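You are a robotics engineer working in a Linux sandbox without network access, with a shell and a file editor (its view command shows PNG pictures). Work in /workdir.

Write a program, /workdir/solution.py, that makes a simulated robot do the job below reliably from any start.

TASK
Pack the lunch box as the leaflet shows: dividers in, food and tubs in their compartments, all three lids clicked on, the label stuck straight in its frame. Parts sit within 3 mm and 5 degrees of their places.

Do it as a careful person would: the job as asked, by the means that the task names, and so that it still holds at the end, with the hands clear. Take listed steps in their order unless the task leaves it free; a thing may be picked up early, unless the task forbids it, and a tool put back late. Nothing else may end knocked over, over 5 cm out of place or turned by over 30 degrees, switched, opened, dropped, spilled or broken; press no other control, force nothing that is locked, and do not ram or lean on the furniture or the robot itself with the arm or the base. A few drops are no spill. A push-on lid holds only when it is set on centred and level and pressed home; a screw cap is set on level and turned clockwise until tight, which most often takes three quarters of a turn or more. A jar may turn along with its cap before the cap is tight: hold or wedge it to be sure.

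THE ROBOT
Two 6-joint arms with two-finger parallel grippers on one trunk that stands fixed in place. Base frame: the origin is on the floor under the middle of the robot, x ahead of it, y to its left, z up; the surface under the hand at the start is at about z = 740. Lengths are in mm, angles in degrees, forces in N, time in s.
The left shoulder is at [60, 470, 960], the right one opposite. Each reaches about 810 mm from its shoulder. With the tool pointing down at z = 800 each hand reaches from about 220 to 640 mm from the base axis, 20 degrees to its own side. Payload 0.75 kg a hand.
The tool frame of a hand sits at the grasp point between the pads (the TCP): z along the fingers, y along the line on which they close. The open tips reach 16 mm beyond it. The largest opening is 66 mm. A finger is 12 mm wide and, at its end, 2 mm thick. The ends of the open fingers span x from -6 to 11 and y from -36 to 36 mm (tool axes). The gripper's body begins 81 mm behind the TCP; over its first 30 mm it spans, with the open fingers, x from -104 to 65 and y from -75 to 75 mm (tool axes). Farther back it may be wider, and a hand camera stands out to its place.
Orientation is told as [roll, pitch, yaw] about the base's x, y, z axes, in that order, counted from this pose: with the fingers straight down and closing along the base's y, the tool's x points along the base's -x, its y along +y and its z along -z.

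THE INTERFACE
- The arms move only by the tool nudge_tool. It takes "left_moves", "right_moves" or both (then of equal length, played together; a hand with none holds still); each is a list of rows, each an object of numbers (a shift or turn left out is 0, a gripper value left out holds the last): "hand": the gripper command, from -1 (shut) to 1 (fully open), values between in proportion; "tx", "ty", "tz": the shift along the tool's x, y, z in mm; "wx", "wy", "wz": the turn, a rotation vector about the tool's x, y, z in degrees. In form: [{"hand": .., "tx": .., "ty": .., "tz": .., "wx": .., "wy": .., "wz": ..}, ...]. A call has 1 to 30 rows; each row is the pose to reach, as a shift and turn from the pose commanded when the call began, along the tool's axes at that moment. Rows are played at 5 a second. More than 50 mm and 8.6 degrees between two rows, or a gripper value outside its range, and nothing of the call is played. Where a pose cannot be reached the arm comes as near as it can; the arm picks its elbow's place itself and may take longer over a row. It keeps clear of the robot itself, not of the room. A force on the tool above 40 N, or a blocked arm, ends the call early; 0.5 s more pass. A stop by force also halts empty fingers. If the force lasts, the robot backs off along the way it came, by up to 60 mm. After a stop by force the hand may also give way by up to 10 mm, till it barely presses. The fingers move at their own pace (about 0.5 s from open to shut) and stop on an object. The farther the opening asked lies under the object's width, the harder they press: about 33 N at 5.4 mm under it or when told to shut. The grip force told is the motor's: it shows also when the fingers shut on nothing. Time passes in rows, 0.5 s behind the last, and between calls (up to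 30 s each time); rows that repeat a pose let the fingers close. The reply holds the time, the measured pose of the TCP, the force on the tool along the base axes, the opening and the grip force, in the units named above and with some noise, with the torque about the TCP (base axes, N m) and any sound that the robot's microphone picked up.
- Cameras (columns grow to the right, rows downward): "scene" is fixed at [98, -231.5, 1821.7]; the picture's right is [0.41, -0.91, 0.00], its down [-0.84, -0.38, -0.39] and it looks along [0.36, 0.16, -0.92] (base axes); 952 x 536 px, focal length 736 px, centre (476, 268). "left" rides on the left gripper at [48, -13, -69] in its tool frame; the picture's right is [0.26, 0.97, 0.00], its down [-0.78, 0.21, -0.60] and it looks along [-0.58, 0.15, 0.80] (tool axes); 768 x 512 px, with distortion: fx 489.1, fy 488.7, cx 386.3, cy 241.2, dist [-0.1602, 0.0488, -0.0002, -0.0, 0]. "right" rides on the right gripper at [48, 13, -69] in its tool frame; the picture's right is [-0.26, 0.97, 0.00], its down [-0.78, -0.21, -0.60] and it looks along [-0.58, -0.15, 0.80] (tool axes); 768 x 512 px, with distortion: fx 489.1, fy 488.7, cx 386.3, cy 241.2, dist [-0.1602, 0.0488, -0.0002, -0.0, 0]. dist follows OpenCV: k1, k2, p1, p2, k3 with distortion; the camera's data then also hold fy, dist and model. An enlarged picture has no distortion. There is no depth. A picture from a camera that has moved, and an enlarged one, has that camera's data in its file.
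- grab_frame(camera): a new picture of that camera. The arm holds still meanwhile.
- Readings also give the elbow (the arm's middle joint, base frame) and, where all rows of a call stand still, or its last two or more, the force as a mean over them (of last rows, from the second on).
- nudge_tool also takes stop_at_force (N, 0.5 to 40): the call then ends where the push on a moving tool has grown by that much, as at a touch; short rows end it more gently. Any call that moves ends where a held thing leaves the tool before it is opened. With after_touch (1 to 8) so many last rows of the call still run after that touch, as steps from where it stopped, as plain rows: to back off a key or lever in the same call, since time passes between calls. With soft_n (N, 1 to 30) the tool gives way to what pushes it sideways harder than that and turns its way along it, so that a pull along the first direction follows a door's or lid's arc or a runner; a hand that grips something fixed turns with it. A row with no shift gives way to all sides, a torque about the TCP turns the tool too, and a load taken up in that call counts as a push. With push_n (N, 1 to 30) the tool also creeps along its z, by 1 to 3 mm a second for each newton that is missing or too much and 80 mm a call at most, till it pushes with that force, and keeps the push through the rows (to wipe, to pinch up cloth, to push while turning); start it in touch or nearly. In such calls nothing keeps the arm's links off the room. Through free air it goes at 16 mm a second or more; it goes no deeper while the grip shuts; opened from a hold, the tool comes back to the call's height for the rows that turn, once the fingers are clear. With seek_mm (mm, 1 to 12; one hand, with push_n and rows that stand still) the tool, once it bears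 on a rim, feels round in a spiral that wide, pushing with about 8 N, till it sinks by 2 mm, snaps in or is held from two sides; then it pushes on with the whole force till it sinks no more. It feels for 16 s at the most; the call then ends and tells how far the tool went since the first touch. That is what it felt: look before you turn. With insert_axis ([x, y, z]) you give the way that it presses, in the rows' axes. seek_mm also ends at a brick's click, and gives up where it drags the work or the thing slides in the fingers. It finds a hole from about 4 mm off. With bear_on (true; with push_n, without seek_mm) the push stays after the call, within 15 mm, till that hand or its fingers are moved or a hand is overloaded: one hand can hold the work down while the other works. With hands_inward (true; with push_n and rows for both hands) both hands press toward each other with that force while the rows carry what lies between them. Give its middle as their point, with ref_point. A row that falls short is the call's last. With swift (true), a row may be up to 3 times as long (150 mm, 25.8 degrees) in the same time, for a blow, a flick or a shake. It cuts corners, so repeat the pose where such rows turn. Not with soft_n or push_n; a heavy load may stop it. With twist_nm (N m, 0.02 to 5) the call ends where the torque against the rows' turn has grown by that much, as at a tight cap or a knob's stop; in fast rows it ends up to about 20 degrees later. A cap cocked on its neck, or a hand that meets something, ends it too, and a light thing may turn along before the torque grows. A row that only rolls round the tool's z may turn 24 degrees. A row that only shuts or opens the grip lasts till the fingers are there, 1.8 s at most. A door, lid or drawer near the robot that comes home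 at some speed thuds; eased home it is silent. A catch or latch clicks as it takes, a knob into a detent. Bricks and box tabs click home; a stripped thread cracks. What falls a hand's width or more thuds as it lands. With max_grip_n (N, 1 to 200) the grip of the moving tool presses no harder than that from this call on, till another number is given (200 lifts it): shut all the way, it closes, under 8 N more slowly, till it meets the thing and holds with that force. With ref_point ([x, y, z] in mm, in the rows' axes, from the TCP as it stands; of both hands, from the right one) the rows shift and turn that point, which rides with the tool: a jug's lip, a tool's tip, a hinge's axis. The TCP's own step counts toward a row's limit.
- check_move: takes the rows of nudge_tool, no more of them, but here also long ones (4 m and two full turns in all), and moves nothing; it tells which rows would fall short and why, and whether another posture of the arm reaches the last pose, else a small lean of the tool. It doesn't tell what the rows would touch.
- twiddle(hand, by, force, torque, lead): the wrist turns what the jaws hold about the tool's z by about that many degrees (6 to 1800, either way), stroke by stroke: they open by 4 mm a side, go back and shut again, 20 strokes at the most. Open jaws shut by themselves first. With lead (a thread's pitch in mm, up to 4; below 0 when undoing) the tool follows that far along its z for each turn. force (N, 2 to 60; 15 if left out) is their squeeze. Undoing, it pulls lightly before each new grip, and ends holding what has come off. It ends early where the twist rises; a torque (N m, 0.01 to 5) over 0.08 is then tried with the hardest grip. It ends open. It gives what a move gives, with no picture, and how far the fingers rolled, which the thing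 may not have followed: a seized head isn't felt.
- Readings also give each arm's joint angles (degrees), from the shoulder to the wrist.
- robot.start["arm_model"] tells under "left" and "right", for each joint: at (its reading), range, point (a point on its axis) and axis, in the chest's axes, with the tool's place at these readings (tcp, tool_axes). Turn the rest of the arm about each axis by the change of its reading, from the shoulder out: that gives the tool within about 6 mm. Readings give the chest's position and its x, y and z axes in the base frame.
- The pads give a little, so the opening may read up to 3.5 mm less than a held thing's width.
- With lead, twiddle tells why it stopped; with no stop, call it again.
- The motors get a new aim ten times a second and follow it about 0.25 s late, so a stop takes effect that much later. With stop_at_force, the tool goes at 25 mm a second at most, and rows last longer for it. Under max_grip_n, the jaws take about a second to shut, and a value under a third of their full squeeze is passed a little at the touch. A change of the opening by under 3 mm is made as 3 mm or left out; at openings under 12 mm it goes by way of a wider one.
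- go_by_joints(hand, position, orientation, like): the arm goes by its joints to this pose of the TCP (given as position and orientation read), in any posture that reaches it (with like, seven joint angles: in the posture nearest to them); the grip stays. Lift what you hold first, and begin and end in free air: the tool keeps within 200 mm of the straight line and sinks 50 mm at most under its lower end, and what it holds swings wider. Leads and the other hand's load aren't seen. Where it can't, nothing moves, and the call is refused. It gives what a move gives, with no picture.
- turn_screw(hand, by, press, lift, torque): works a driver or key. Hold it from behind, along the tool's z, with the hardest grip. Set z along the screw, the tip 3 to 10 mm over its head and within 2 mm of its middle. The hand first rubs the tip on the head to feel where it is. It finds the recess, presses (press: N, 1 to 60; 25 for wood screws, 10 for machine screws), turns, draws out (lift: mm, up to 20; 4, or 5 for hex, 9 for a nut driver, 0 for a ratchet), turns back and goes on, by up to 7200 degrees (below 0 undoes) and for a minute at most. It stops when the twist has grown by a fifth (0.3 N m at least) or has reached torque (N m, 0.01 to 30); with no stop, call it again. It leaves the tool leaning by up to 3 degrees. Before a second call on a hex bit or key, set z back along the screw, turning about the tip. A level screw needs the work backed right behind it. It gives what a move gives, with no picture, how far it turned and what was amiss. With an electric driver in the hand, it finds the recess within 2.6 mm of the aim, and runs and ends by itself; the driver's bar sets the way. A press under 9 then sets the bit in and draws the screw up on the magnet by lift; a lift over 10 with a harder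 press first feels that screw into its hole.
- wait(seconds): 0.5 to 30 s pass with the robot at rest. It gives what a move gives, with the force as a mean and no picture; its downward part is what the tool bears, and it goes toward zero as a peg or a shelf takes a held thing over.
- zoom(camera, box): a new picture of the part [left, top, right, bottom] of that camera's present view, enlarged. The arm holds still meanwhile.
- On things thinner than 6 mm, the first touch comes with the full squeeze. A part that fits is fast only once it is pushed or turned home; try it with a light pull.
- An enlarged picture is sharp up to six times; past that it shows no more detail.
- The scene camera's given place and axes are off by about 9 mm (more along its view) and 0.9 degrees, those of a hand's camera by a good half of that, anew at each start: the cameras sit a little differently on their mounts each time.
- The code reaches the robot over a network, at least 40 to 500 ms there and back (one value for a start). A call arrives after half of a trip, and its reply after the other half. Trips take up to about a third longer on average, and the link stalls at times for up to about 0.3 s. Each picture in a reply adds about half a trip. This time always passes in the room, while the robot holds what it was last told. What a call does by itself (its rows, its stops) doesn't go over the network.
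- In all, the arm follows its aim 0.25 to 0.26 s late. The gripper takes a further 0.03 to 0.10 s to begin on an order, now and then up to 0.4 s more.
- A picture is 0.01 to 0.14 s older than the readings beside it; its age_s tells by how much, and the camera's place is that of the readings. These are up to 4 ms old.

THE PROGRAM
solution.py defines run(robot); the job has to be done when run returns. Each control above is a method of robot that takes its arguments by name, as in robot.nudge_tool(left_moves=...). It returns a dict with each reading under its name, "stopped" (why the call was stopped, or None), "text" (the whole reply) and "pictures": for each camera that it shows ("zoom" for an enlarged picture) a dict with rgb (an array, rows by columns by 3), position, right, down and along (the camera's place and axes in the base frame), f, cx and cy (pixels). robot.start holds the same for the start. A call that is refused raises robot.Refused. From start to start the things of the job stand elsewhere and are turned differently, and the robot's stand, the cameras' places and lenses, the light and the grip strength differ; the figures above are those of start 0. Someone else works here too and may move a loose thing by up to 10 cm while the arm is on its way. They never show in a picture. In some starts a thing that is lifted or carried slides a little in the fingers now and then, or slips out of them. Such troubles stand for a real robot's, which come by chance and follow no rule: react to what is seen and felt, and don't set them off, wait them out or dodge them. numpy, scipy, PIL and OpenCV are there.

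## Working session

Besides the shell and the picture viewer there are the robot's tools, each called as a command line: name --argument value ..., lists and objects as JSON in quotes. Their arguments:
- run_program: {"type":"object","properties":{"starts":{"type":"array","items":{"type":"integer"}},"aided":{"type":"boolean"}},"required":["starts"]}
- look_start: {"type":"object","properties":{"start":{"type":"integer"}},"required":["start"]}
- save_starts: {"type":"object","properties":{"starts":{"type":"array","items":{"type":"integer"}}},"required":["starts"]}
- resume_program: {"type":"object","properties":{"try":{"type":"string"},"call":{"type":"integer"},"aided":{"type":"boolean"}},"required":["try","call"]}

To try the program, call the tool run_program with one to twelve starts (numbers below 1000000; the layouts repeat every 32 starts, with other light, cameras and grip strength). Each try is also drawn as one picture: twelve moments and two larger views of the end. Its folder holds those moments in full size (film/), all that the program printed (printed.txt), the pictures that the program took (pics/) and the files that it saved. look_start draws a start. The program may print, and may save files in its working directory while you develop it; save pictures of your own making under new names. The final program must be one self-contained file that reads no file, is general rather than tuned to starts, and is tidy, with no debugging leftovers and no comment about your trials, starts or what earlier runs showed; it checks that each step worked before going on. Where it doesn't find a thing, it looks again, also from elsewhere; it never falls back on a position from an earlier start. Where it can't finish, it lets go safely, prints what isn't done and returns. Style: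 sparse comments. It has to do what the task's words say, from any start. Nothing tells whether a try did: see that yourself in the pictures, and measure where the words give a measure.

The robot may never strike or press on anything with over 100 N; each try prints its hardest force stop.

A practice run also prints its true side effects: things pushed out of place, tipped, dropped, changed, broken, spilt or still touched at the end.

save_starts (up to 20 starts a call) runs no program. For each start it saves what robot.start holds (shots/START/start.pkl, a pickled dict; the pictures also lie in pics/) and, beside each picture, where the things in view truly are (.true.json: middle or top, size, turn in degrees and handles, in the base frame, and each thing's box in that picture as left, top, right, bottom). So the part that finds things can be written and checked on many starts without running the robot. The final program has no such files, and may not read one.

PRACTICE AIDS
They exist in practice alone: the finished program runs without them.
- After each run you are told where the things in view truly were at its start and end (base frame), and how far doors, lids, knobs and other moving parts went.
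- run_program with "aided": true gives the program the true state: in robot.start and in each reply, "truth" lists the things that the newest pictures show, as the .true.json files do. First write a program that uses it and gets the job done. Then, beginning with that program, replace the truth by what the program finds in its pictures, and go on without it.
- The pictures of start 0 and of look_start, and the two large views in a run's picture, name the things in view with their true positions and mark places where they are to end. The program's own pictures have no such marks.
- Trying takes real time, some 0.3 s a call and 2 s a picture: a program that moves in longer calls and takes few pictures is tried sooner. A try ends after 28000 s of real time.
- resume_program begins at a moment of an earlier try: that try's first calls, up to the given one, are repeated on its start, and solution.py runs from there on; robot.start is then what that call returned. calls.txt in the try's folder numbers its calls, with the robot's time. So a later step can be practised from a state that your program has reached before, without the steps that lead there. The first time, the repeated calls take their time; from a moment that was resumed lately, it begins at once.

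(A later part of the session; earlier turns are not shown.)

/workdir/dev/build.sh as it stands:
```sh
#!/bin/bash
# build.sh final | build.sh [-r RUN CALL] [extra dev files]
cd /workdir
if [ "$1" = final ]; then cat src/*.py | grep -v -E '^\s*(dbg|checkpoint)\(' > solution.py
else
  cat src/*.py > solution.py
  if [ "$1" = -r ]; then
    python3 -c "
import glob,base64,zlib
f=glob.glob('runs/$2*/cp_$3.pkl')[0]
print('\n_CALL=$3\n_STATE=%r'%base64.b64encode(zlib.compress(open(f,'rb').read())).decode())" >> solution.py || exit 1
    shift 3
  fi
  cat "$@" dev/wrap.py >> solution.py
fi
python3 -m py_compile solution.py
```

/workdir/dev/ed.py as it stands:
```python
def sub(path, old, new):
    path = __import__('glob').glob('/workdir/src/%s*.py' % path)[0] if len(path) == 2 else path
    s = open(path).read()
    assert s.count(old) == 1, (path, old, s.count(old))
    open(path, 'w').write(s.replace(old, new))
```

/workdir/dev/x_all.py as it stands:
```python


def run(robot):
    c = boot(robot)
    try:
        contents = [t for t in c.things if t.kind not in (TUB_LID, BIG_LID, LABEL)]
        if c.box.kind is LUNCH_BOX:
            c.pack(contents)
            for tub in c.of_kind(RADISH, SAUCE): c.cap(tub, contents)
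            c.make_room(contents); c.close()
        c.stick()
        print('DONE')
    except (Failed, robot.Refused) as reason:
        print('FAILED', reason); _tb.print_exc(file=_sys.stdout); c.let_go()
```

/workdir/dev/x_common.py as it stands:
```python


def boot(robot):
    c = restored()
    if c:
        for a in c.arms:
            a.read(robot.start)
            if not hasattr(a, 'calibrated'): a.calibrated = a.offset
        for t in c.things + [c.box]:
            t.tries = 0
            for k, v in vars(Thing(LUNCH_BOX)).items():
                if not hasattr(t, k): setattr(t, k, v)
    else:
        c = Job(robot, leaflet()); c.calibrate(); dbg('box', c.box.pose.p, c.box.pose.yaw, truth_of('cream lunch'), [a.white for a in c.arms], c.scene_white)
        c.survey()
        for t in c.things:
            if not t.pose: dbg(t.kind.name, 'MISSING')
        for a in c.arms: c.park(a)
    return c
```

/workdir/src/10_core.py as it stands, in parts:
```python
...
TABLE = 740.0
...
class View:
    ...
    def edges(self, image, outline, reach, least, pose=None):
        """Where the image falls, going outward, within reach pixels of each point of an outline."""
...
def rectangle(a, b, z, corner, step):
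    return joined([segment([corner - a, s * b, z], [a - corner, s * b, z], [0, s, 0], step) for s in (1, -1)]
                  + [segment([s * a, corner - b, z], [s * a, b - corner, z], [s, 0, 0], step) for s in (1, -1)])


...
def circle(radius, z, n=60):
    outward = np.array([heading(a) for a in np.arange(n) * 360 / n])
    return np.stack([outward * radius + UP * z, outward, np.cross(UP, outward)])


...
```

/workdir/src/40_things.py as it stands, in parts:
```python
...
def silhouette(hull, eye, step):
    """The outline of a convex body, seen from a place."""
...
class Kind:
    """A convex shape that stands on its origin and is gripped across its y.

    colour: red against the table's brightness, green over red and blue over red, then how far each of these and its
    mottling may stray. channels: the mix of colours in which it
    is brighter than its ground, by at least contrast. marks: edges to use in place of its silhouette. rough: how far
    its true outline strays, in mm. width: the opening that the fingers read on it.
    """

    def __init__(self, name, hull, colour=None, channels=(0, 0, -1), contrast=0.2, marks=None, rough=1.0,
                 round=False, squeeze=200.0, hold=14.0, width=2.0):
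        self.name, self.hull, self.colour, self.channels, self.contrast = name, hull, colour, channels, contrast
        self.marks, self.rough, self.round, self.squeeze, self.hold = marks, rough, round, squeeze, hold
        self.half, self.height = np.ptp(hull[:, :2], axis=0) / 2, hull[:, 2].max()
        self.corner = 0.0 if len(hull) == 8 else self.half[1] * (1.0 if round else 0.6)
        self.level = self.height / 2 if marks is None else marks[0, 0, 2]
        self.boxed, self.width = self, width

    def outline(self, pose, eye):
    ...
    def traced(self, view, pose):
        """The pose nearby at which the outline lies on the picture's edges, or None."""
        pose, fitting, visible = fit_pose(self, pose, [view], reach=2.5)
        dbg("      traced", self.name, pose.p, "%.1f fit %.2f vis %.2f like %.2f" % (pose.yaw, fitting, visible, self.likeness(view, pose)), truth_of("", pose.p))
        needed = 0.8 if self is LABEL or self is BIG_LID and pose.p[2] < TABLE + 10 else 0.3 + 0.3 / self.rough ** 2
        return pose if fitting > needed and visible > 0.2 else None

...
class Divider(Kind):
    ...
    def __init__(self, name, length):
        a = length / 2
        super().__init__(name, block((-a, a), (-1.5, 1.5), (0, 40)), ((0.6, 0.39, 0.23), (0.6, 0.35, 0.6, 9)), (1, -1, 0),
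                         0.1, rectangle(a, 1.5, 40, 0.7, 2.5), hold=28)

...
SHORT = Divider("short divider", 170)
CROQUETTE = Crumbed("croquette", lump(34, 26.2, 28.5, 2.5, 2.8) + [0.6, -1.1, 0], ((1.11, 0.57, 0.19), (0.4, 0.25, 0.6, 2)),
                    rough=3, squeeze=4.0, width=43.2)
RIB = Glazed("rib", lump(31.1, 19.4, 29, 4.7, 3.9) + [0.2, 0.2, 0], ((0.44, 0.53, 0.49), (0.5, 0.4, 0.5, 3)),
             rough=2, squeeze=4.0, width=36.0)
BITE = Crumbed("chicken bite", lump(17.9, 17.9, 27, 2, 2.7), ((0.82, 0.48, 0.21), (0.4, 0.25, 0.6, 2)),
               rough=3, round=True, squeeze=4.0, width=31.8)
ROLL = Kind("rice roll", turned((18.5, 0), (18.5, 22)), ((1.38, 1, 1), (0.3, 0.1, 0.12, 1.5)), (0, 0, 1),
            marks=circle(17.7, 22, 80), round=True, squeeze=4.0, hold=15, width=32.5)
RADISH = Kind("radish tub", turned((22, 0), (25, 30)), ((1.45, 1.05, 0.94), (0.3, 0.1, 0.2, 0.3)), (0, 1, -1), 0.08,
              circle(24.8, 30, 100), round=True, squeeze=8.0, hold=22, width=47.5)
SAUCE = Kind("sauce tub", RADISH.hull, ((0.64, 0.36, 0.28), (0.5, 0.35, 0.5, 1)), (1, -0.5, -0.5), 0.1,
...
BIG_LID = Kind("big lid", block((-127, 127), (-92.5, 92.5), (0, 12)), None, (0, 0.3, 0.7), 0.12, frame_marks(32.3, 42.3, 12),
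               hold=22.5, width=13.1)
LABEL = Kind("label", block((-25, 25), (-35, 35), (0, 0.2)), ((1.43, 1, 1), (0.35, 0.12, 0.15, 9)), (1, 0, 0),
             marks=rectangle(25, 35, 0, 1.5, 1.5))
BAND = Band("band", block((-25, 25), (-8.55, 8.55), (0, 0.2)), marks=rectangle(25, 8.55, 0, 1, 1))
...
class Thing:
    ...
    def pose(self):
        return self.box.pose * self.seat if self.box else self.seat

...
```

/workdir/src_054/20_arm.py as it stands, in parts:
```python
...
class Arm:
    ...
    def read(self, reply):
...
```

```bash
cd /workdir && python3 - <<'E'
exec(open('dev/ed.py').read())
sub('40',"((1.45, 1.05, 0.94), (0.3, 0.1, 0.2, 0.3)), (0, 1, -1), 0.08,\n              circle(24.8, 30, 100), round=True","((1.48, 1.01, 0.84), (0.3, 0.1, 0.22, 0.5)), (0, 1, -1), 0.08,\n              circle(24.8, 30, 100), rough=1.25, round=True")
sub('40',"((1.38, 1, 1), (0.3, 0.1, 0.12, 1.5))","((1.5, 1, 1), (0.3, 0.1, 0.12, 1.5))")
sub('40',"((1.43, 1, 1), (0.35, 0.12, 0.15, 9))","((1.65, 1, 1), (0.35, 0.12, 0.15, 9))")
sub('40',"((1.11, 0.57, 0.19),","((1.25, 0.56, 0.2),")
sub('40',"((0.44, 0.53, 0.49),","((0.52, 0.5, 0.46),")
sub('40',"((0.82, 0.48, 0.21),","((0.9, 0.48, 0.22),")
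sub('40',"((0.6, 0.39, 0.23),","((0.75, 0.36, 0.23),")
E
grep -n "rough" src/50_plan.py src/60_cell.py src/70_job.py src/80_lids.py; cat src/50_plan.py
```

```text
src/50_plan.py:56:    return Solid(pose, *kind.half, kind.height, kind.corner, 11.0 * (kind.rough > 1.5))
src/50_plan.py:83:        spots, pitches = spots[:1 if kind.rough > 1 else 3], [*pitches, -35, 35, -45, 45]
src/50_plan.py:89:    elif kind.rough > 1.5:
src/50_plan.py:139:    return 14.0 if kind is BIG_LID else min(2 * kind.half[1], kind.width + 3.5 - (kind.rough > 1.5))
src/70_job.py:73:        aim, tall = tool.up(-0.8 * (kind.rough > 1.5)), kind.height > 35
src/70_job.py:114:        sigma = SLIDING / thing.kind.rough ** np.array([0, 1, 0.5, 1, 1, 2])
src/70_job.py:137:        if kind.round or kind.rough > 1:
src/70_job.py:375:            raise Stuck("the %s can't be brought to its place" % kind.name)
src/80_lids.py:169:            raise Failed("the label can't be brought to its frame")


# ---------------------------------------------------------------- room and grasps

PAD = np.array([3.0, 0.0, 11.0])
HAND_BODY = [((-32, 28), (-75, 75), (-105, -81)), ((-45, 40), (-45, 45), (-215, -105)), ((38, 62), (-25, 25), (-84, -60)),
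             ((-104, -45), (-24, 24), (-135, -97))]


def finger(gap, side, depths):
    return np.vstack([block(np.linspace(-1.45 - 0.35 * t, 8.47 + 0.2 * t, 4),
                            side * (gap / 2 + np.array([0.094 * t, 1.5 + 0.44 * min(t, 58)])), [16 - t]) for t in depths])


@functools.lru_cache(64)
def hand_points(gap):
    """Points on the hand's surface, in tool axes."""
    depths = np.r_[0:48:1.5, 48:98:7]
    body = [block(*(np.linspace(a, b, int((b - a) / 25) + 2) for a, b in part)) for part in HAND_BODY]
    return np.vstack([finger(gap, 1, depths), finger(gap, -1, depths)] + body)


def arm_parts(arm, q):
    """The arm as convex bodies."""
    tool, q = arm.forward(q), q + arm.offset
    elbow = arm.shoulder + arm.upper * (rz(arm.sense * q[0]) @ ry(q[1] + arm.crook))[:, 2]
    cube = block(*[(-38, 38)] * 3)
    return ([tool(finger(arm.width, side, np.arange(0, 98, 4))) for side in (1, -1)]
            + [tool(np.vstack([block((-15, 0, 21), side * (arm.width / 2 + np.array([0.08 * (16 - z), 16, 31])), [z])
                               for z in (-30, -55, -81)])) for side in (1, -1)]
            + [tool(block(*part)) for part in HAND_BODY]
            + [np.vstack([elbow + cube, end + cube]) for end in (arm.shoulder, tool([0, 0, -arm.hand]))])


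class Solid:
    """A block that stands on the origin of its pose; corner rounds its upright edges and bevel its level ones."""

    def __init__(self, pose, a, b, height, corner=0.0, bevel=0.0):
        self.pose, self.half = pose * Pose([0, 0, height / 2]), np.array([a, b, height / 2])
        self.corner, self.bevel = corner, bevel

    def distance(self, points):
        d = np.abs((points - self.pose.p) @ self.pose.R) - self.half + [self.corner, self.corner, self.bevel]
        out = np.maximum(d, 0)
        flat = np.hypot(out[..., 0], out[..., 1]) + np.minimum(d[..., :2].max(-1), 0) - self.corner + self.bevel
        return np.hypot(np.maximum(flat, 0), out[..., 2]) + np.minimum(np.maximum(flat, d[..., 2]), 0) - self.bevel

    def corners(self):
        return self.pose(block(*[(-h, h) for h in self.half]))


PLATFORM = Solid(standing(-124, 0, 0), 300, 650, 862)


def solid_of(kind, pose):
    return Solid(pose, *kind.half, kind.height, kind.corner, 11.0 * (kind.rough > 1.5))


def walls(pose, a, b, height, thickness):
    return ([Solid(pose * Pose([s * (a - thickness / 2), 0, 0]), thickness / 2, b, height) for s in (1, -1)]
            + [Solid(pose * Pose([0, s * (b - thickness / 2), 0]), a, thickness / 2, height) for s in (1, -1)])


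def clearance(poses, points, solids, most=30.0):
    """For each pose, how near its points come to any of the solids."""
    cloud = np.array([pose(points) for pose in poses])
    least = np.full(len(poses), most)
    for solid in solids:
        extent = np.abs(solid.pose.R) @ solid.half + most
        low = cloud[..., 2].min(0) < solid.pose.p[2] + extent[2]
        if low.any():
            near = (np.abs(cloud[:, low, :2] - solid.pose.p[:2]) < extent[:2]).all(-1).any(1)
            least[near] = np.minimum(least[near], solid.distance(cloud[near][:, low]).min(1))
    return least


@functools.lru_cache(None)
def grasps(kind):
    """Tool poses in the thing's axes, each as (cost, on taking it, once it hangs in the fingers)."""
    spots, rolls, pitches = [(0, 0, 0, 0), (1.5, 0, 3, 0), (4, 0, 5.5, 0)], [0], range(-40, 41, 10)
    upright = kind in (LONG, SHORT)
    if kind in (TUB_LID, CAPPED_TUB, RADISH, SAUCE):
        spots, pitches = spots[:1 if kind.rough > 1 else 3], [*pitches, -35, 35, -45, 45]
    elif upright:
        spots = [(abs(x) / 25, x, 0, 0) for x in ((0, -40, 40) if kind is LONG else (-24, 24))]
        rolls, pitches = [0, -4, 4, -8, 8, -13, 13, -18, 18, -24, 24, -30, 30], range(-30, 31, 10)
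    elif kind is BIG_LID:
        spots, pitches = [(0, x, 0, 90) for x in HANDLES], range(-30, 31, 10)
    elif kind.rough > 1.5:
        rolls, pitches = [0, -12, 12, -20, 20, -23, 23] if kind.round else [0, -6, 6], [*pitches, -5, 5]
    options = []
    for (cost, x, z, yaw), pitch, roll in itertools.product(spots, pitches, rolls):
        if abs(roll) * z > 100:
            continue
        rise = abs(roll) / (5 if upright else 9) + min(abs(pitch) / 14, 2.1) * (kind is TUB_LID)
        taking = standing(x, 0, kind.hold + z + rise, yaw) * Pose(R=rx(roll) @ ry(pitch) @ DOWNWARD) * Pose(-PAD)
        hanging = standing(x, 0, kind.hold) * Pose(R=ry(pitch) @ DOWNWARD) * Pose(-PAD) if upright else taking
        cost += (pitch / 15) ** 2 + abs(pitch) / 20 + abs(roll) * (1 if upright else (1 + z) / 8)
        options.append((cost, taking, hanging))
    return sorted(options, key=lambda entry: entry[0])


def turns(kind, pose):
    return [pose * Pose(R=rz(angle)) for angle in range(0, 360, 15 if kind.round else 180)]


def reach_cost(arm, tool, rise):
    """What speaks against a posture, and its joint angles; None where the tool can't be there and rise from it."""
    span = max(norm(tool.up(z)([0, 0, -arm.hand]) - arm.shoulder) for z in (0, rise))
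    spare = arm.upper + arm.fore - span
    q = arm.joints(tool, None, 4, np.array([8, 1, 8, 8, 8, 8])) if 4 < spare < 385 else None
    if q is None or q[4] < 10:
        return None
    stretch = max(0, 14 - spare) ** 2 / 8 + max(0, 30 - spare) ** 2 / 120 + max(0, 70 - spare) / 25
    return stretch + max(0, 16 - q[4]) / 4 + (q[5] / 140) ** 4 + (q[3] / 60) ** 2, q


def stances(arm, poses, grasp, points, solids, soft):
    """The poses of a thing at which this grasp is possible, as (cost, pose, joint angles)."""
    options = [(pose, reach_cost(arm, pose * grasp, TABLE + 65 - pose.p[2])) for pose in poses]
    options = [(pose, *found) for pose, found in options if found]
    if not options:
        return []
    tools = [pose * grasp for pose, _, _ in options]
    room, far = clearance(tools, points, solids, 8.0), clearance(tools, points, soft, 15.0)
    return [(cost + 0.5 * max(0, 5 - r) ** 2 + (15 - f) / 10, pose, q)
            for (pose, cost, q), r, f in zip(options, room, far) if r > -0.7]


class Plan:
    """One arm takes a thing and sets it down at the pose end. The tool's poses are in the thing's axes."""

    def __init__(self, cost, arm, taking, hanging, end, gap):
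        self.cost, self.arm, self.taking, self.hanging, self.end, self.gap = cost, arm, taking, hanging, end, gap


def grip_width(kind):
    """The opening at which the fingers touch a thing."""
    return 14.0 if kind is BIG_LID else min(2 * kind.half[1], kind.width + 3.5 - (kind.rough > 1.5))


def best_plan(arms, kind, start, end, solids, soft, margins=(7, 4.5), dislike=None):
    """The cheapest way to bring a thing from start to end; margins are the fingers' play on each side as they take it."""
    best, narrow = None, hand_points(min(OPENING, grip_width(kind) + 2))
    near = norm(start.p - end.p) < 15
    for (cost, taking, hanging), arm in itertools.product(grasps(kind), arms):
        if best and cost > best.cost:
            break
        ends = [entry for entry in stances(arm, turns(kind, end), hanging, narrow, solids, soft)
                if not best or cost + entry[0] < best.cost]
        lean = 180 - hanging.tilt
        for extra, margin in enumerate(margins if ends else ()):
            gap = min(OPENING, grip_width(kind) + 2 * margin)
            low = max(0, 3.2 - taking(hand_points(gap))[:, 2].min())
            starts = stances(arm, turns(kind, start), taking, np.vstack([hand_points(gap), narrow]), solids, soft)
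            for (a, first, p), (b, last, q) in itertools.product(starts, ends):
                total = cost + 1.5 * extra + 2 * low ** 2 + a + b + abs(p[5] - q[5]) / 120 * (1 + lean / 8)
                total += (dislike(arm, q) if dislike else 0) + 4 * (near and abs(p[5] - q[5]) > 12)
                if not best or total < best.cost:
                    turn = start.inv() * first
                    total += 3 * (kind in (CROQUETTE, RIB) and abs(wrap(last.yaw - turn.yaw - end.yaw)) > 90)
                    if not best or total < best.cost:
                        best = Plan(total, arm, turn * taking, turn * hanging, last * turn.inv(), gap)
            if starts and not low and min(entry[0] for entry in starts) < 1.5:
                break
    return best


def rolling_plan(arms, kind, start, foot, solids, soft):
    """Rolls a round thing on its spot until its foot points down, or as far that way as a hand can."""
    best, gap = None, grip_width(kind) + 16
    points = np.vstack([hand_points(gap), hand_points(grip_width(kind))])
    starts = [standing(*start.p, bearing(foot) + turn) for turn in (0, -15, 15)]

    def options(arm, flip, poses, sense, height):
        for pitch in (0, 15, 25, 33, 40, 46, 52):
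            grasp = Pose(UP * height, ry(sense * pitch) @ rz(flip) @ DOWNWARD) * Pose(-PAD)
            if grasp(points[points[:, 2] < -30])[:, 2].min() > 16:
                yield from ((*entry, grasp) for entry in stances(arm, poses, grasp, points, solids, soft))

    def lean(way):
        return np.degrees(np.arccos(np.clip(-way[2], -1, 1)))

    for arm, flip in itertools.product(arms, (0, 180)):
        for (a, first, p, taking), (b, last, q, hanging) in itertools.product(
                options(arm, flip, starts, -1, kind.hold), options(arm, flip, turns(kind, start), 1, kind.half[0])):
            rest = lean((last * hanging).R @ (first * taking).R.T @ foot)
            cost = a + b + np.abs(p - q).max() / 60 + rest / 2
            if rest < max(28, lean(foot) - 60) and (not best or cost < best.cost):
                turn = start.inv() * first
                best = Plan(cost, arm, turn * taking, turn * hanging, last * turn.inv(), gap)
    return best
```

```bash
cd /workdir && python3 - <<'E'
exec(open('dev/ed.py').read())
sub('40',"circle(24.8, 30, 100), rough=1.25, round=True","circle(24.8, 30, 100), round=True")
sub('40',"""    colour: red against the table's brightness, green over red and blue over red, then how far each of these and its
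    mottling may stray. channels: the mix of colours in which it
    is brighter than its ground, by at least contrast. marks: edges to use in place of its silhouette. rough: how far
    its true outline strays, in mm. width: the opening that the fingers read on it.
""","""    colour: red against the table's brightness, green over red and blue over red, then how far each of these and its
    mottling may stray. channels: the mix of colours in which it is brighter than its ground, by at least contrast.
    marks: edges to use in place of its silhouette. rough: how far its true outline strays, in mm. sharp: the share of
    its outline that has to lie on edges. hold: the height of the grip. width: the opening that the fingers read on it.
""")
sub('40',"""marks=None, rough=1.0,
                 round=False,""","""marks=None, rough=1.0,
                 sharp=None, round=False,""")
sub('40',"""        self.boxed, self.width = self, width
""","""        self.boxed, self.width, self.sharp = self, width, sharp or 0.3 + 0.3 / rough ** 2
""")
sub('40',"needed = 0.8 if self is LABEL or self is BIG_LID and pose.p[2] < TABLE + 10 else 0.3 + 0.3 / self.rough ** 2","needed = 0.8 if self is BIG_LID and pose.p[2] < TABLE + 10 else self.sharp")
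sub('40',"circle(24.8, 30, 100), round=True","circle(24.8, 30, 100), sharp=0.5, round=True")
sub('40',"marks=rectangle(25, 35, 0, 1.5, 1.5))","marks=rectangle(25, 35, 0, 1.5, 1.5), sharp=0.8)")
E
dev/build.sh dev/x_common.py dev/x_all.py
```

```text
(no output)
```

run_program --starts '[76,79,101,102,103,104,105,106,107,108,109,110]' --aided true

```text
start 76: the program ran to its end; ended at 1696 s after 783 calls; force stops 0; side effects: lb label is still touched; picture: runs/060_start76/film.png
truly, at the start (base frame, mm): cream lunch box middle [342.0, -215.0, 765.0], turned -88.0 degrees; long divider middle [560.0, -216.0, 766.0], turned -87.0 degrees; short divider middle [490.0, -219.0, 766.0], turned -87.0 degrees; short divider middle [525.0, -218.0, 766.0], turned -87.0 degrees; small croquette middle [323.0, 202.0, 759.0], turned -94.0 degrees; glazed rib middle [316.0, 102.0, 758.0], turned -94.0 degrees; rice roll slice middle [308.0, 7.0, 755.0], turned -94.0 degrees; rice roll slice middle [233.0, 13.0, 755.0], turned -94.0 degrees; chicken bite middle [246.0, 212.0, 758.0], turned -94.0 degrees; chicken bite middle [241.0, 145.0, 758.0], turned -94.0 degrees; chicken bite middle [236.0, 79.0, 758.0], turned -94.0 degrees; radish tub middle [448.0, -43.0, 755.0], turned -2.0 degrees; sauce tub middle [530.0, -6.0, 755.0], turned 124.0 degrees; lunch box label middle [450.0, -484.0, 815.0], turned -121.0 degrees; round tub lid middle [551.0, 160.0, 745.0], turned -109.0 degrees; round tub lid middle [455.0, 97.0, 745.0], turned 156.0 degrees
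truly, at the end (base frame, mm): cream lunch box middle [321.0, -237.0, 765.0], turned -90.0 degrees; long divider middle [321.0, -237.0, 764.0], turned -90.0 degrees; short divider middle [321.0, -277.0, 764.0], turned -180.0 degrees; short divider middle [321.0, -196.0, 764.0], turned -180.0 degrees; small croquette middle [364.0, -157.0, 759.0], turned -90.0 degrees; glazed rib middle [363.0, -237.0, 758.0], turned -90.0 degrees; rice roll slice middle [297.0, -156.0, 755.0], turned -112.0 degrees; rice roll slice middle [259.0, -158.0, 755.0], turned -98.0 degrees; chicken bite middle [381.0, -335.0, 758.0], turned -81.0 degrees; chicken bite middle [346.0, -317.0, 758.0], turned -140.0 degrees; chicken bite middle [384.0, -297.0, 758.0], turned 149.0 degrees; radish tub middle [277.0, -237.0, 759.0], turned -2.0 degrees; sauce tub middle [278.0, -317.0, 759.0], turned 110.0 degrees; lunch box label middle [277.0, -524.0, 1038.0], turned 166.0 degrees; round tub lid middle [278.0, -317.0, 773.0], turned -168.0 degrees; round tub lid middle [277.0, -237.0, 773.0], turned 126.0 degrees

start 79: the program ran to its end; ended at 1532 s after 823 calls; force stops 0; side effects: none; picture: runs/060_start79/film.png
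truly, at the start (base frame, mm): cream lunch box middle [357.0, -255.0, 765.0], turned -91.0 degrees; long divider middle [606.0, -163.0, 766.0], turned -91.0 degrees; short divider middle [536.0, -162.0, 766.0], turned -91.0 degrees; short divider middle [571.0, -162.0, 766.0], turned -91.0 degrees; small croquette middle [356.0, 163.0, 759.0], turned -94.0 degrees; glazed rib middle [350.0, 63.0, 758.0], turned -94.0 degrees; rice roll slice middle [343.0, -32.0, 755.0], turned -94.0 degrees; rice roll slice middle [268.0, -27.0, 755.0], turned -94.0 degrees; chicken bite middle [279.0, 172.0, 758.0], turned -94.0 degrees; chicken bite middle [274.0, 105.0, 758.0], turned -94.0 degrees; chicken bite middle [270.0, 38.0, 758.0], turned -94.0 degrees; radish tub middle [547.0, 33.0, 755.0], turned 60.0 degrees; sauce tub middle [580.0, 139.0, 755.0], turned 75.0 degrees; lunch box label middle [531.0, -526.0, 815.0], turned -59.0 degrees; round tub lid middle [510.0, 233.0, 745.0], turned -168.0 degrees; round tub lid middle [486.0, 123.0, 745.0], turned 178.0 degrees
truly, at the end (base frame, mm): cream lunch box middle [366.0, -252.0, 765.0], turned -90.0 degrees; long divider middle [366.0, -252.0, 764.0], turned -90.0 degrees; short divider middle [366.0, -292.0, 764.0], turned 180.0 degrees; short divider middle [366.0, -212.0, 764.0], turned 180.0 degrees; small croquette middle [410.0, -172.0, 759.0], turned -90.0 degrees; glazed rib middle [409.0, -253.0, 758.0], turned -90.0 degrees; rice roll slice middle [342.0, -173.0, 755.0], turned -117.0 degrees; rice roll slice middle [304.0, -171.0, 755.0], turned -109.0 degrees; chicken bite middle [427.0, -352.0, 758.0], turned -108.0 degrees; chicken bite middle [390.0, -333.0, 758.0], turned -140.0 degrees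; chicken bite middle [426.0, -312.0, 758.0], turned -157.0 degrees; radish tub middle [323.0, -252.0, 759.0], turned 29.0 degrees; sauce tub middle [323.0, -331.0, 759.0], turned 14.0 degrees; lunch box label middle [366.0, -251.0, 793.0], turned -90.0 degrees; round tub lid middle [323.0, -252.0, 773.0], turned 132.0 degrees; round tub lid middle [323.0, -331.0, 773.0], turned 132.0 degrees

start 101: the program ran to its end; ended at 1467 s after 734 calls; force stops 0; side effects: none; picture: runs/060_start101/film.png
truly, at the start (base frame, mm): cream lunch box middle [299.0, -238.0, 765.0], turned -85.0 degrees; long divider middle [514.0, -206.0, 766.0], turned -102.0 degrees; short divider middle [446.0, -192.0, 766.0], turned -102.0 degrees; short divider middle [480.0, -199.0, 766.0], turned -102.0 degrees; small croquette middle [339.0, 209.0, 759.0], turned -84.0 degrees; glazed rib middle [349.0, 109.0, 758.0], turned -84.0 degrees; rice roll slice middle [358.0, 14.0, 755.0], turned -84.0 degrees; rice roll slice middle [282.0, 7.0, 755.0], turned -84.0 degrees; chicken bite middle [261.0, 205.0, 758.0], turned -84.0 degrees; chicken bite middle [267.0, 139.0, 758.0], turned -84.0 degrees; chicken bite middle [274.0, 72.0, 758.0], turned -84.0 degrees; radish tub middle [622.0, 123.0, 755.0], turned 12.0 degrees; sauce tub middle [474.0, 216.0, 755.0], turned -62.0 degrees; lunch box label middle [508.0, -510.0, 815.0], turned -89.0 degrees; round tub lid middle [518.0, 116.0, 745.0], turned -173.0 degrees; lunch box lid middle [333.0, -524.0, 755.0], turned 87.0 degrees
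truly, at the end (base frame, mm): cream lunch box middle [309.0, -234.0, 765.0], turned -84.0 degrees; long divider middle [309.0, -234.0, 764.0], turned -84.0 degrees; short divider middle [313.0, -274.0, 764.0], turned -174.0 degrees; short divider middle [304.0, -194.0, 764.0], turned -174.0 degrees; small croquette middle [343.0, -151.0, 759.0], turned -83.0 degrees; glazed rib middle [351.0, -228.0, 758.0], turned -84.0 degrees; rice roll slice middle [276.0, -158.0, 755.0], turned -94.0 degrees; rice roll slice middle [237.0, -160.0, 755.0], turned -57.0 degrees; chicken bite middle [376.0, -288.0, 758.0], turned -121.0 degrees; chicken bite middle [380.0, -328.0, 758.0], turned -153.0 degrees; chicken bite middle [341.0, -312.0, 758.0], turned -120.0 degrees; radish tub middle [266.0, -239.0, 759.0], turned -39.0 degrees; sauce tub middle [274.0, -318.0, 759.0], turned -114.0 degrees; lunch box label middle [309.0, -235.0, 793.0], turned -84.0 degrees; round tub lid middle [266.0, -239.0, 773.0], turned -85.0 degrees; round tub lid middle [274.0, -318.0, 773.0], turned 133.0 degrees

start 102: the program ran to its end; ended at 13 s after 6 calls; force stops 0; side effects: none; picture: runs/060_start102/film.png
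truly, at the start (base frame, mm): cream lunch box middle [335.0, -204.0, 765.0], turned 92.0 degrees; long divider middle [559.0, -286.0, 766.0], turned -92.0 degrees; short divider middle [489.0, -284.0, 766.0], turned -92.0 degrees; short divider middle [524.0, -285.0, 766.0], turned -92.0 degrees; small croquette middle [359.0, 224.0, 759.0], turned -90.0 degrees; glazed rib middle [359.0, 124.0, 758.0], turned -90.0 degrees; rice roll slice middle [358.0, 28.0, 755.0], turned -90.0 degrees; rice roll slice middle [282.0, 29.0, 755.0], turned -90.0 degrees; chicken bite middle [281.0, 228.0, 758.0], turned -90.0 degrees; chicken bite middle [281.0, 161.0, 758.0], turned -90.0 degrees; chicken bite middle [281.0, 94.0, 758.0], turned -90.0 degrees; radish tub middle [652.0, 78.0, 755.0], turned 30.0 degrees; sauce tub middle [536.0, 21.0, 755.0], turned -64.0 degrees; lunch box label middle [467.0, -553.0, 815.0], turned -95.0 degrees; round tub lid middle [494.0, 148.0, 745.0], turned -21.0 degrees; round tub lid middle [586.0, 206.0, 745.0], turned 152.0 degrees
truly, at the end (base frame, mm): cream lunch box middle [335.0, -204.0, 765.0], turned 92.0 degrees; long divider middle [559.0, -286.0, 766.0], turned -92.0 degrees; short divider middle [489.0, -284.0, 766.0], turned -92.0 degrees; short divider middle [524.0, -285.0, 766.0], turned -92.0 degrees; small croquette middle [359.0, 224.0, 759.0], turned -90.0 degrees; glazed rib middle [359.0, 124.0, 758.0], turned -90.0 degrees; rice roll slice middle [358.0, 28.0, 755.0], turned -90.0 degrees; chicken bite middle [281.0, 228.0, 758.0], turned -90.0 degrees; chicken bite middle [281.0, 161.0, 758.0], turned -90.0 degrees; chicken bite middle [281.0, 94.0, 758.0], turned -90.0 degrees; radish tub middle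 [652.0, 78.0, 755.0], turned 30.0 degrees; sauce tub middle [536.0, 21.0, 755.0], turned -64.0 degrees; lunch box label middle [467.0, -553.0, 815.0], turned -95.0 degrees; round tub lid middle [494.0, 148.0, 745.0], turned -21.0 degrees; round tub lid middle [586.0, 206.0, 745.0], turned 152.0 degrees; lunch box lid middle [318.0, -514.0, 755.0], turned -86.0 degrees
.pose.yaw, truth_of('cream lunch'), [a.white for a in c.arms], c.scene_white)
                               ~~~~~~~~~~~^^
  File "solution.py", line 1534, in calibrate
    raise Failed("the cameras couldn't be calibrated on the box")
<run_path>.Failed: the cameras couldn't be calibrated on the box

start 103: the program ran to its end; ended at 1423 s after 825 calls; force stops 0; side effects: none; picture: runs/060_start103/film.png
truly, at the start (base frame, mm): cream lunch box middle [362.0, -85.0, 765.0], turned -103.0 degrees; long divider middle [627.0, -139.0, 766.0], turned -77.0 degrees; short divider middle [559.0, -156.0, 766.0], turned -77.0 degrees; short divider middle [593.0, -148.0, 766.0], turned -77.0 degrees; small croquette middle [349.0, 328.0, 759.0], turned -90.0 degrees; glazed rib middle [350.0, 228.0, 758.0], turned -90.0 degrees; rice roll slice middle [350.0, 133.0, 755.0], turned -90.0 degrees; rice roll slice middle [274.0, 132.0, 755.0], turned -90.0 degrees; chicken bite middle [271.0, 332.0, 758.0], turned -90.0 degrees; chicken bite middle [271.0, 265.0, 758.0], turned -90.0 degrees; chicken bite middle [272.0, 198.0, 758.0], turned -90.0 degrees; radish tub middle [543.0, 24.0, 755.0], turned 165.0 degrees; sauce tub middle [470.0, 97.0, 755.0], turned 90.0 degrees; lunch box label middle [596.0, -443.0, 815.0], turned -76.0 degrees; round tub lid middle [610.0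, 113.0, 745.0], turned 3.0 degrees; round tub lid middle [680.0, 216.0, 745.0], turned 85.0 degrees
truly, at the end (base frame, mm): cream lunch box middle [359.0, -81.0, 765.0], turned -105.0 degrees; long divider middle [359.0, -80.0, 764.0], turned -105.0 degrees; short divider middle [348.0, -119.0, 764.0], turned -15.0 degrees; short divider middle [369.0, -41.0, 764.0], turned -15.0 degrees; small croquette middle [421.0, -14.0, 759.0], turned -104.0 degrees; glazed rib middle [400.0, -91.0, 758.0], turned -105.0 degrees; rice roll slice middle [356.0, 3.0, 755.0], turned -105.0 degrees; rice roll slice middle [320.0, 12.0, 755.0], turned -94.0 degrees; chicken bite middle [404.0, -155.0, 758.0], turned -178.0 degrees; chicken bite middle [362.0, -165.0, 758.0], turned -148.0 degrees; chicken bite middle [394.0, -193.0, 758.0], turned -28.0 degrees; radish tub middle [318.0, -69.0, 759.0], turned 109.0 degrees; sauce tub middle [296.0, -148.0, 759.0], turned 61.0 degrees; lunch box label middle [359.0, -80.0, 793.0], turned -105.0 degrees; round tub lid middle [296.0, -148.0, 773.0], turned -41.0 degrees; round tub lid middle [318.0, -69.0, 773.0], turned 2.0 degrees

start 104: the program ran to its end; ended at 1450 s after 830 calls; force stops 0; side effects: none; picture: runs/060_start104/film.png
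truly, at the start (base frame, mm): cream lunch box middle [366.0, -174.0, 765.0], turned -8.0 degrees; long divider middle [602.0, -125.0, 766.0], turned -90.0 degrees; short divider middle [532.0, -125.0, 766.0], turned -90.0 degrees; short divider middle [567.0, -125.0, 766.0], turned -90.0 degrees; small croquette middle [350.0, 251.0, 759.0], turned -89.0 degrees; glazed rib middle [351.0, 151.0, 758.0], turned -89.0 degrees; rice roll slice middle [352.0, 55.0, 755.0], turned -89.0 degrees; rice roll slice middle [276.0, 55.0, 755.0], turned -89.0 degrees; chicken bite middle [272.0, 254.0, 758.0], turned -89.0 degrees; chicken bite middle [272.0, 187.0, 758.0], turned -89.0 degrees; chicken bite middle [273.0, 120.0, 758.0], turned -89.0 degrees; radish tub middle [476.0, 39.0, 755.0], turned 63.0 degrees; sauce tub middle [579.0, 37.0, 755.0], turned 1.0 degrees; lunch box label middle [486.0, -459.0, 815.0], turned -79.0 degrees; round tub lid middle [733.0, 214.0, 745.0], turned -175.0 degrees; round tub lid middle [599.0, 274.0, 745.0], turned 104.0 degrees
truly, at the end (base frame, mm): cream lunch box middle [367.0, -162.0, 765.0], turned -9.0 degrees; long divider middle [367.0, -162.0, 764.0], turned -9.0 degrees; short divider middle [406.0, -169.0, 764.0], turned -99.0 degrees; short divider middle [327.0, -156.0, 764.0], turned -99.0 degrees; small croquette middle [294.0, -108.0, 759.0], turned -9.0 degrees; glazed rib middle [375.0, -120.0, 758.0], turned -9.0 degrees; rice roll slice middle [286.0, -172.0, 754.0], turned -102.0 degrees; rice roll slice middle [277.0, -211.0, 755.0], turned -114.0 degrees; chicken bite middle [474.0, -116.0, 758.0], turned -128.0 degrees; chicken bite middle [450.0, -149.0, 758.0], turned -128.0 degrees; chicken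 bite middle [437.0, -111.0, 758.0], turned -99.0 degrees; radish tub middle [360.0, -205.0, 759.0], turned 23.0 degrees; sauce tub middle [438.0, -217.0, 759.0], turned -8.0 degrees; lunch box label middle [366.0, -163.0, 793.0], turned -9.0 degrees; round tub lid middle [438.0, -217.0, 773.0], turned 56.0 degrees; round tub lid middle [360.0, -205.0, 773.0], turned 49.0 degrees

start 105: the program ran to its end; ended at 1393 s after 787 calls; force stops 0; side effects: none; picture: runs/060_start105/film.png
truly, at the start (base frame, mm): cream lunch box middle [376.0, -109.0, 765.0], turned 82.0 degrees; long divider middle [612.0, -193.0, 766.0], turned -82.0 degrees; short divider middle [543.0, -202.0, 766.0], turned -82.0 degrees; short divider middle [577.0, -198.0, 766.0], turned -82.0 degrees; small croquette middle [389.0, 313.0, 759.0], turned -98.0 degrees; glazed rib middle [376.0, 214.0, 758.0], turned -98.0 degrees; rice roll slice middle [363.0, 119.0, 755.0], turned -98.0 degrees; rice roll slice middle [287.0, 129.0, 755.0], turned -98.0 degrees; chicken bite middle [312.0, 327.0, 758.0], turned -98.0 degrees; chicken bite middle [303.0, 261.0, 758.0], turned -98.0 degrees; chicken bite middle [294.0, 194.0, 758.0], turned -98.0 degrees; radish tub middle [542.0, 83.0, 755.0], turned 137.0 degrees; sauce tub middle [555.0, 187.0, 755.0], turned -140.0 degrees; lunch box label middle [554.0, -478.0, 815.0], turned -62.0 degrees; round tub lid middle [567.0, 301.0, 745.0], turned -81.0 degrees; round tub lid middle [658.0, 198.0, 745.0], turned 54.0 degrees
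truly, at the end (base frame, mm): cream lunch box middle [375.0, -101.0, 765.0], turned 80.0 degrees; long divider middle [375.0, -101.0, 764.0], turned -100.0 degrees; short divider middle [368.0, -141.0, 764.0], turned -10.0 degrees; short divider middle [381.0, -61.0, 764.0], turned -10.0 degrees; small croquette middle [430.0, -30.0, 759.0], turned -100.0 degrees; glazed rib middle [417.0, -109.0, 758.0], turned -99.0 degrees; rice roll slice middle [365.0, -20.0, 755.0], turned -109.0 degrees; rice roll slice middle [325.0, -13.0, 755.0], turned -109.0 degrees; chicken bite middle [419.0, -211.0, 758.0], turned -64.0 degrees; chicken bite middle [386.0, -185.0, 758.0], turned -137.0 degrees; chicken bite middle [425.0, -171.0, 758.0], turned -166.0 degrees; radish tub middle [332.0, -95.0, 759.0], turned -7.0 degrees; sauce tub middle [317.0, -172.0, 759.0], turned 151.0 degrees; lunch box label middle [375.0, -102.0, 793.0], turned -100.0 degrees; round tub lid middle [317.0, -172.0, 773.0], turned -104.0 degrees; round tub lid middle [332.0, -95.0, 773.0], turned 15.0 degrees

start 106: the program ran to its end; ended at 1576 s after 834 calls; force stops 0; side effects: none; picture: runs/060_start106/film.png
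truly, at the start (base frame, mm): cream lunch box middle [297.0, -54.0, 765.0], turned -83.0 degrees; long divider middle [521.0, -130.0, 766.0], turned -97.0 degrees; short divider middle [452.0, -121.0, 766.0], turned -97.0 degrees; short divider middle [487.0, -125.0, 766.0], turned -97.0 degrees; small croquette middle [313.0, 365.0, 759.0], turned -88.0 degrees; glazed rib middle [316.0, 266.0, 758.0], turned -88.0 degrees; rice roll slice middle [318.0, 170.0, 755.0], turned -88.0 degrees; rice roll slice middle [242.0, 168.0, 755.0], turned -88.0 degrees; chicken bite middle [235.0, 368.0, 758.0], turned -88.0 degrees; chicken bite middle [237.0, 301.0, 758.0], turned -88.0 degrees; chicken bite middle [238.0, 234.0, 758.0], turned -88.0 degrees; radish tub middle [427.0, 193.0, 755.0], turned 32.0 degrees; sauce tub middle [470.0, 50.0, 755.0], turned 55.0 degrees; lunch box label middle [473.0, -381.0, 815.0], turned -68.0 degrees; round tub lid middle [557.0, 364.0, 745.0], turned 56.0 degrees; round tub lid middle [612.0, 259.0, 745.0], turned 61.0 degrees
truly, at the end (base frame, mm): cream lunch box middle [307.0, -57.0, 765.0], turned -82.0 degrees; long divider middle [306.0, -57.0, 764.0], turned -82.0 degrees; short divider middle [312.0, -98.0, 764.0], turned -172.0 degrees; short divider middle [300.0, -17.0, 764.0], turned -172.0 degrees; small croquette middle [337.0, 29.0, 759.0], turned -81.0 degrees; glazed rib middle [349.0, -51.0, 758.0], turned -82.0 degrees; rice roll slice middle [233.0, 12.0, 755.0], turned -126.0 degrees; rice roll slice middle [272.0, 18.0, 755.0], turned -90.0 degrees; chicken bite middle [381.0, -147.0, 758.0], turned -130.0 degrees; chicken bite middle [344.0, -133.0, 758.0], turned -40.0 degrees; chicken bite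 middle [375.0, -108.0, 758.0], turned -6.0 degrees; radish tub middle [263.0, -64.0, 759.0], turned -6.0 degrees; sauce tub middle [275.0, -143.0, 759.0], turned 32.0 degrees; lunch box label middle [308.0, -58.0, 793.0], turned -82.0 degrees; round tub lid middle [275.0, -143.0, 773.0], turned -13.0 degrees; round tub lid middle [263.0, -64.0, 773.0], turned 8.0 degrees

start 107: the program ran to its end; ended at 1686 s after 787 calls; force stops 0; side effects: none; picture: runs/060_start107/film.png
truly, at the start (base frame, mm): cream lunch box middle [419.0, -227.0, 765.0], turned 104.0 degrees; long divider middle [663.0, -173.0, 766.0], turned -86.0 degrees; short divider middle [594.0, -179.0, 766.0], turned -86.0 degrees; short divider middle [628.0, -176.0, 766.0], turned -86.0 degrees; small croquette middle [399.0, 226.0, 759.0], turned -89.0 degrees; glazed rib middle [401.0, 126.0, 758.0], turned -89.0 degrees; rice roll slice middle [402.0, 31.0, 755.0], turned -89.0 degrees; rice roll slice middle [326.0, 30.0, 755.0], turned -89.0 degrees; chicken bite middle [322.0, 229.0, 758.0], turned -89.0 degrees; chicken bite middle [322.0, 162.0, 758.0], turned -89.0 degrees; chicken bite middle [323.0, 95.0, 758.0], turned -89.0 degrees; radish tub middle [560.0, 102.0, 755.0], turned -74.0 degrees; sauce tub middle [526.0, -31.0, 755.0], turned 1.0 degrees; lunch box label middle [609.0, -417.0, 815.0], turned -89.0 degrees; round tub lid middle [654.0, 102.0, 745.0], turned -85.0 degrees; round tub lid middle [608.0, 235.0, 745.0], turned -36.0 degrees
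truly, at the end (base frame, mm): cream lunch box middle [410.0, -225.0, 765.0], turned 104.0 degrees; long divider middle [410.0, -224.0, 764.0], turned -76.0 degrees; short divider middle [401.0, -185.0, 764.0], turned 14.0 degrees; short divider middle [420.0, -263.0, 764.0], turned 14.0 degrees; small croquette middle [434.0, -137.0, 759.0], turned -77.0 degrees; glazed rib middle [452.0, -214.0, 758.0], turned -76.0 degrees; rice roll slice middle [368.0, -153.0, 755.0], turned -105.0 degrees; rice roll slice middle [329.0, -163.0, 755.0], turned -105.0 degrees; chicken bite middle [494.0, -306.0, 758.0], turned -152.0 degrees; chicken bite middle [454.0, -296.0, 758.0], turned -133.0 degrees; chicken bite middle [484.0, -268.0, 758.0], turned -119.0 degrees; radish tub middle [368.0, -236.0, 759.0], turned -121.0 degrees; sauce tub middle [387.0, -313.0, 759.0], turned -15.0 degrees; lunch box label middle [410.0, -225.0, 793.0], turned -76.0 degrees; round tub lid middle [368.0, -236.0, 773.0], turned -136.0 degrees; round tub lid middle [387.0, -313.0, 773.0], turned -83.0 degrees

start 108: the program ran to its end; ended at 1308 s after 675 calls; force stops 0; side effects: none; picture: runs/060_start108/film.png
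truly, at the start (base frame, mm): cream lunch box middle [342.0, -215.0, 765.0], turned -88.0 degrees; long divider middle [560.0, -216.0, 766.0], turned -87.0 degrees; short divider middle [490.0, -220.0, 766.0], turned -87.0 degrees; short divider middle [525.0, -218.0, 766.0], turned -87.0 degrees; small croquette middle [323.0, 202.0, 759.0], turned -94.0 degrees; glazed rib middle [316.0, 102.0, 758.0], turned -94.0 degrees; rice roll slice middle [308.0, 7.0, 755.0], turned -94.0 degrees; rice roll slice middle [233.0, 13.0, 755.0], turned -94.0 degrees; chicken bite middle [246.0, 212.0, 758.0], turned -94.0 degrees; chicken bite middle [241.0, 145.0, 758.0], turned -94.0 degrees; chicken bite middle [236.0, 79.0, 758.0], turned -94.0 degrees; radish tub middle [448.0, -43.0, 755.0], turned -2.0 degrees; sauce tub middle [530.0, -7.0, 755.0], turned 124.0 degrees; lunch box label middle [450.0, -484.0, 815.0], turned -121.0 degrees; round tub lid middle [551.0, 159.0, 745.0], turned -109.0 degrees; round tub lid middle [455.0, 97.0, 745.0], turned 156.0 degrees
truly, at the end (base frame, mm): cream lunch box middle [351.0, -208.0, 765.0], turned -89.0 degrees; long divider middle [352.0, -208.0, 764.0], turned -89.0 degrees; short divider middle [353.0, -248.0, 764.0], turned -178.0 degrees; short divider middle [351.0, -167.0, 764.0], turned -179.0 degrees; small croquette middle [391.0, -127.0, 759.0], turned -90.0 degrees; glazed rib middle [394.0, -205.0, 758.0], turned -88.0 degrees; rice roll slice middle [325.0, -127.0, 755.0], turned -111.0 degrees; rice roll slice middle [287.0, -130.0, 755.0], turned -97.0 degrees; chicken bite middle [416.0, -306.0, 758.0], turned -128.0 degrees; chicken bite middle [378.0, -287.0, 758.0], turned -138.0 degrees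; chicken bite middle [415.0, -267.0, 758.0], turned 150.0 degrees; radish tub middle [308.0, -209.0, 759.0], turned 29.0 degrees; sauce tub middle [309.0, -288.0, 759.0], turned 111.0 degrees; lunch box label middle [351.0, -207.0, 793.0], turned -89.0 degrees; round tub lid middle [309.0, -288.0, 773.0], turned -166.0 degrees; round tub lid middle [308.0, -209.0, 773.0], turned 112.0 degrees
solution.py:1987: RuntimeWarning: divide by zero encountered in log
  plain = seen & (np.ptp(top, axis=2) < 0.14 * level) & (np.abs(np.log(level / cv2.medianBlur(level, 5))) < 0.05)
solution.py:1988: RuntimeWarning: divide by zero encountered in log
  plain &= np.abs(np.log(level / view.brightness)) < 0.35

start 109: the program ran to its end; ended at 1668 s after 919 calls; force stops 0; side effects: none; picture: runs/060_start109/film.png
truly, at the start (base frame, mm): cream lunch box middle [301.0, -120.0, 765.0], turned -101.0 degrees; long divider middle [571.0, -221.0, 766.0], turned -101.0 degrees; short divider middle [502.0, -207.0, 766.0], turned -101.0 degrees; short divider middle [536.0, -214.0, 766.0], turned -101.0 degrees; small croquette middle [306.0, 319.0, 759.0], turned -83.0 degrees; glazed rib middle [318.0, 220.0, 758.0], turned -83.0 degrees; rice roll slice middle [329.0, 125.0, 755.0], turned -83.0 degrees; rice roll slice middle [254.0, 116.0, 755.0], turned -83.0 degrees; chicken bite middle [228.0, 314.0, 758.0], turned -83.0 degrees; chicken bite middle [236.0, 248.0, 758.0], turned -83.0 degrees; chicken bite middle [244.0, 181.0, 758.0], turned -83.0 degrees; radish tub middle [540.0, 58.0, 755.0], turned -78.0 degrees; sauce tub middle [656.0, 165.0, 755.0], turned 135.0 degrees; lunch box label middle [528.0, -416.0, 815.0], turned -112.0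 degrees; round tub lid middle [443.0, 372.0, 745.0], turned 81.0 degrees; round tub lid middle [494.0, 222.0, 745.0], turned -2.0 degrees
truly, at the end (base frame, mm): cream lunch box middle [305.0, -115.0, 765.0], turned -100.0 degrees; long divider middle [305.0, -115.0, 764.0], turned -100.0 degrees; short divider middle [313.0, -75.0, 764.0], turned -10.0 degrees; short divider middle [298.0, -155.0, 764.0], turned 170.0 degrees; small croquette middle [362.0, -44.0, 759.0], turned -100.0 degrees; glazed rib middle [348.0, -122.0, 758.0], turned 80.0 degrees; rice roll slice middle [297.0, -33.0, 755.0], turned -92.0 degrees; rice roll slice middle [258.0, -25.0, 755.0], turned -91.0 degrees; chicken bite middle [316.0, -199.0, 758.0], turned -107.0 degrees; chicken bite middle [355.0, -184.0, 758.0], turned 25.0 degrees; chicken bite middle [348.0, -223.0, 758.0], turned -93.0 degrees; radish tub middle [262.0, -108.0, 759.0], turned -117.0 degrees; sauce tub middle [249.0, -186.0, 759.0], turned 157.0 degrees; lunch box label middle [305.0, -115.0, 793.0], turned -100.0 degrees; round tub lid middle [249.0, -186.0, 773.0], turned 57.0 degrees; round tub lid middle [262.0, -108.0, 773.0], turned -50.0 degrees

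start 110: the program ran to its end; ended at 1410 s after 780 calls; force stops 0; side effects: none; picture: runs/060_start110/film.png
truly, at the start (base frame, mm): cream lunch box middle [418.0, -158.0, 765.0], turned -4.0 degrees; long divider middle [667.0, -200.0, 766.0], turned -89.0 degrees; short divider middle [597.0, -201.0, 766.0], turned -89.0 degrees; short divider middle [632.0, -200.0, 766.0], turned -89.0 degrees; small croquette middle [400.0, 307.0, 759.0], turned -90.0 degrees; glazed rib middle [400.0, 208.0, 758.0], turned -90.0 degrees; rice roll slice middle [399.0, 112.0, 755.0], turned -90.0 degrees; rice roll slice middle [323.0, 113.0, 755.0], turned -90.0 degrees; chicken bite middle [322.0, 312.0, 758.0], turned -90.0 degrees; chicken bite middle [322.0, 245.0, 758.0], turned -90.0 degrees; chicken bite middle [322.0, 178.0, 758.0], turned -90.0 degrees; radish tub middle [530.0, 116.0, 755.0], turned -122.0 degrees; sauce tub middle [526.0, 212.0, 755.0], turned -103.0 degrees; lunch box label middle [606.0, -472.0, 815.0], turned -56.0 degrees; round tub lid middle [477.0, -8.0, 745.0], turned 10.0 degrees; round tub lid middle [696.0, 220.0, 745.0], turned 168.0 degrees
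truly, at the end (base frame, mm): cream lunch box middle [416.0, -151.0, 765.0], turned -6.0 degrees; long divider middle [416.0, -151.0, 764.0], turned -6.0 degrees; short divider middle [457.0, -155.0, 764.0], turned -96.0 degrees; short divider middle [376.0, -147.0, 764.0], turned -96.0 degrees; small croquette middle [342.0, -101.0, 759.0], turned -5.0 degrees; glazed rib middle [420.0, -108.0, 758.0], turned -6.0 degrees; rice roll slice middle [334.0, -166.0, 755.0], turned -105.0 degrees; rice roll slice middle [330.0, -206.0, 755.0], turned -106.0 degrees; chicken bite middle [483.0, -95.0, 758.0], turned -158.0 degrees; chicken bite middle [498.0, -134.0, 758.0], turned -127.0 degrees; chicken bite middle [521.0, -99.0, 758.0], turned -122.0 degrees; radish tub middle [412.0, -194.0, 759.0], turned -158.0 degrees; sauce tub middle [491.0, -204.0, 759.0], turned -154.0 degrees; lunch box label middle [414.0, -151.0, 793.0], turned -6.0 degrees; round tub lid middle [412.0, -194.0, 773.0], turned 4.0 degrees; round tub lid middle [491.0, -204.0, 773.0], turned 117.0 degrees
```

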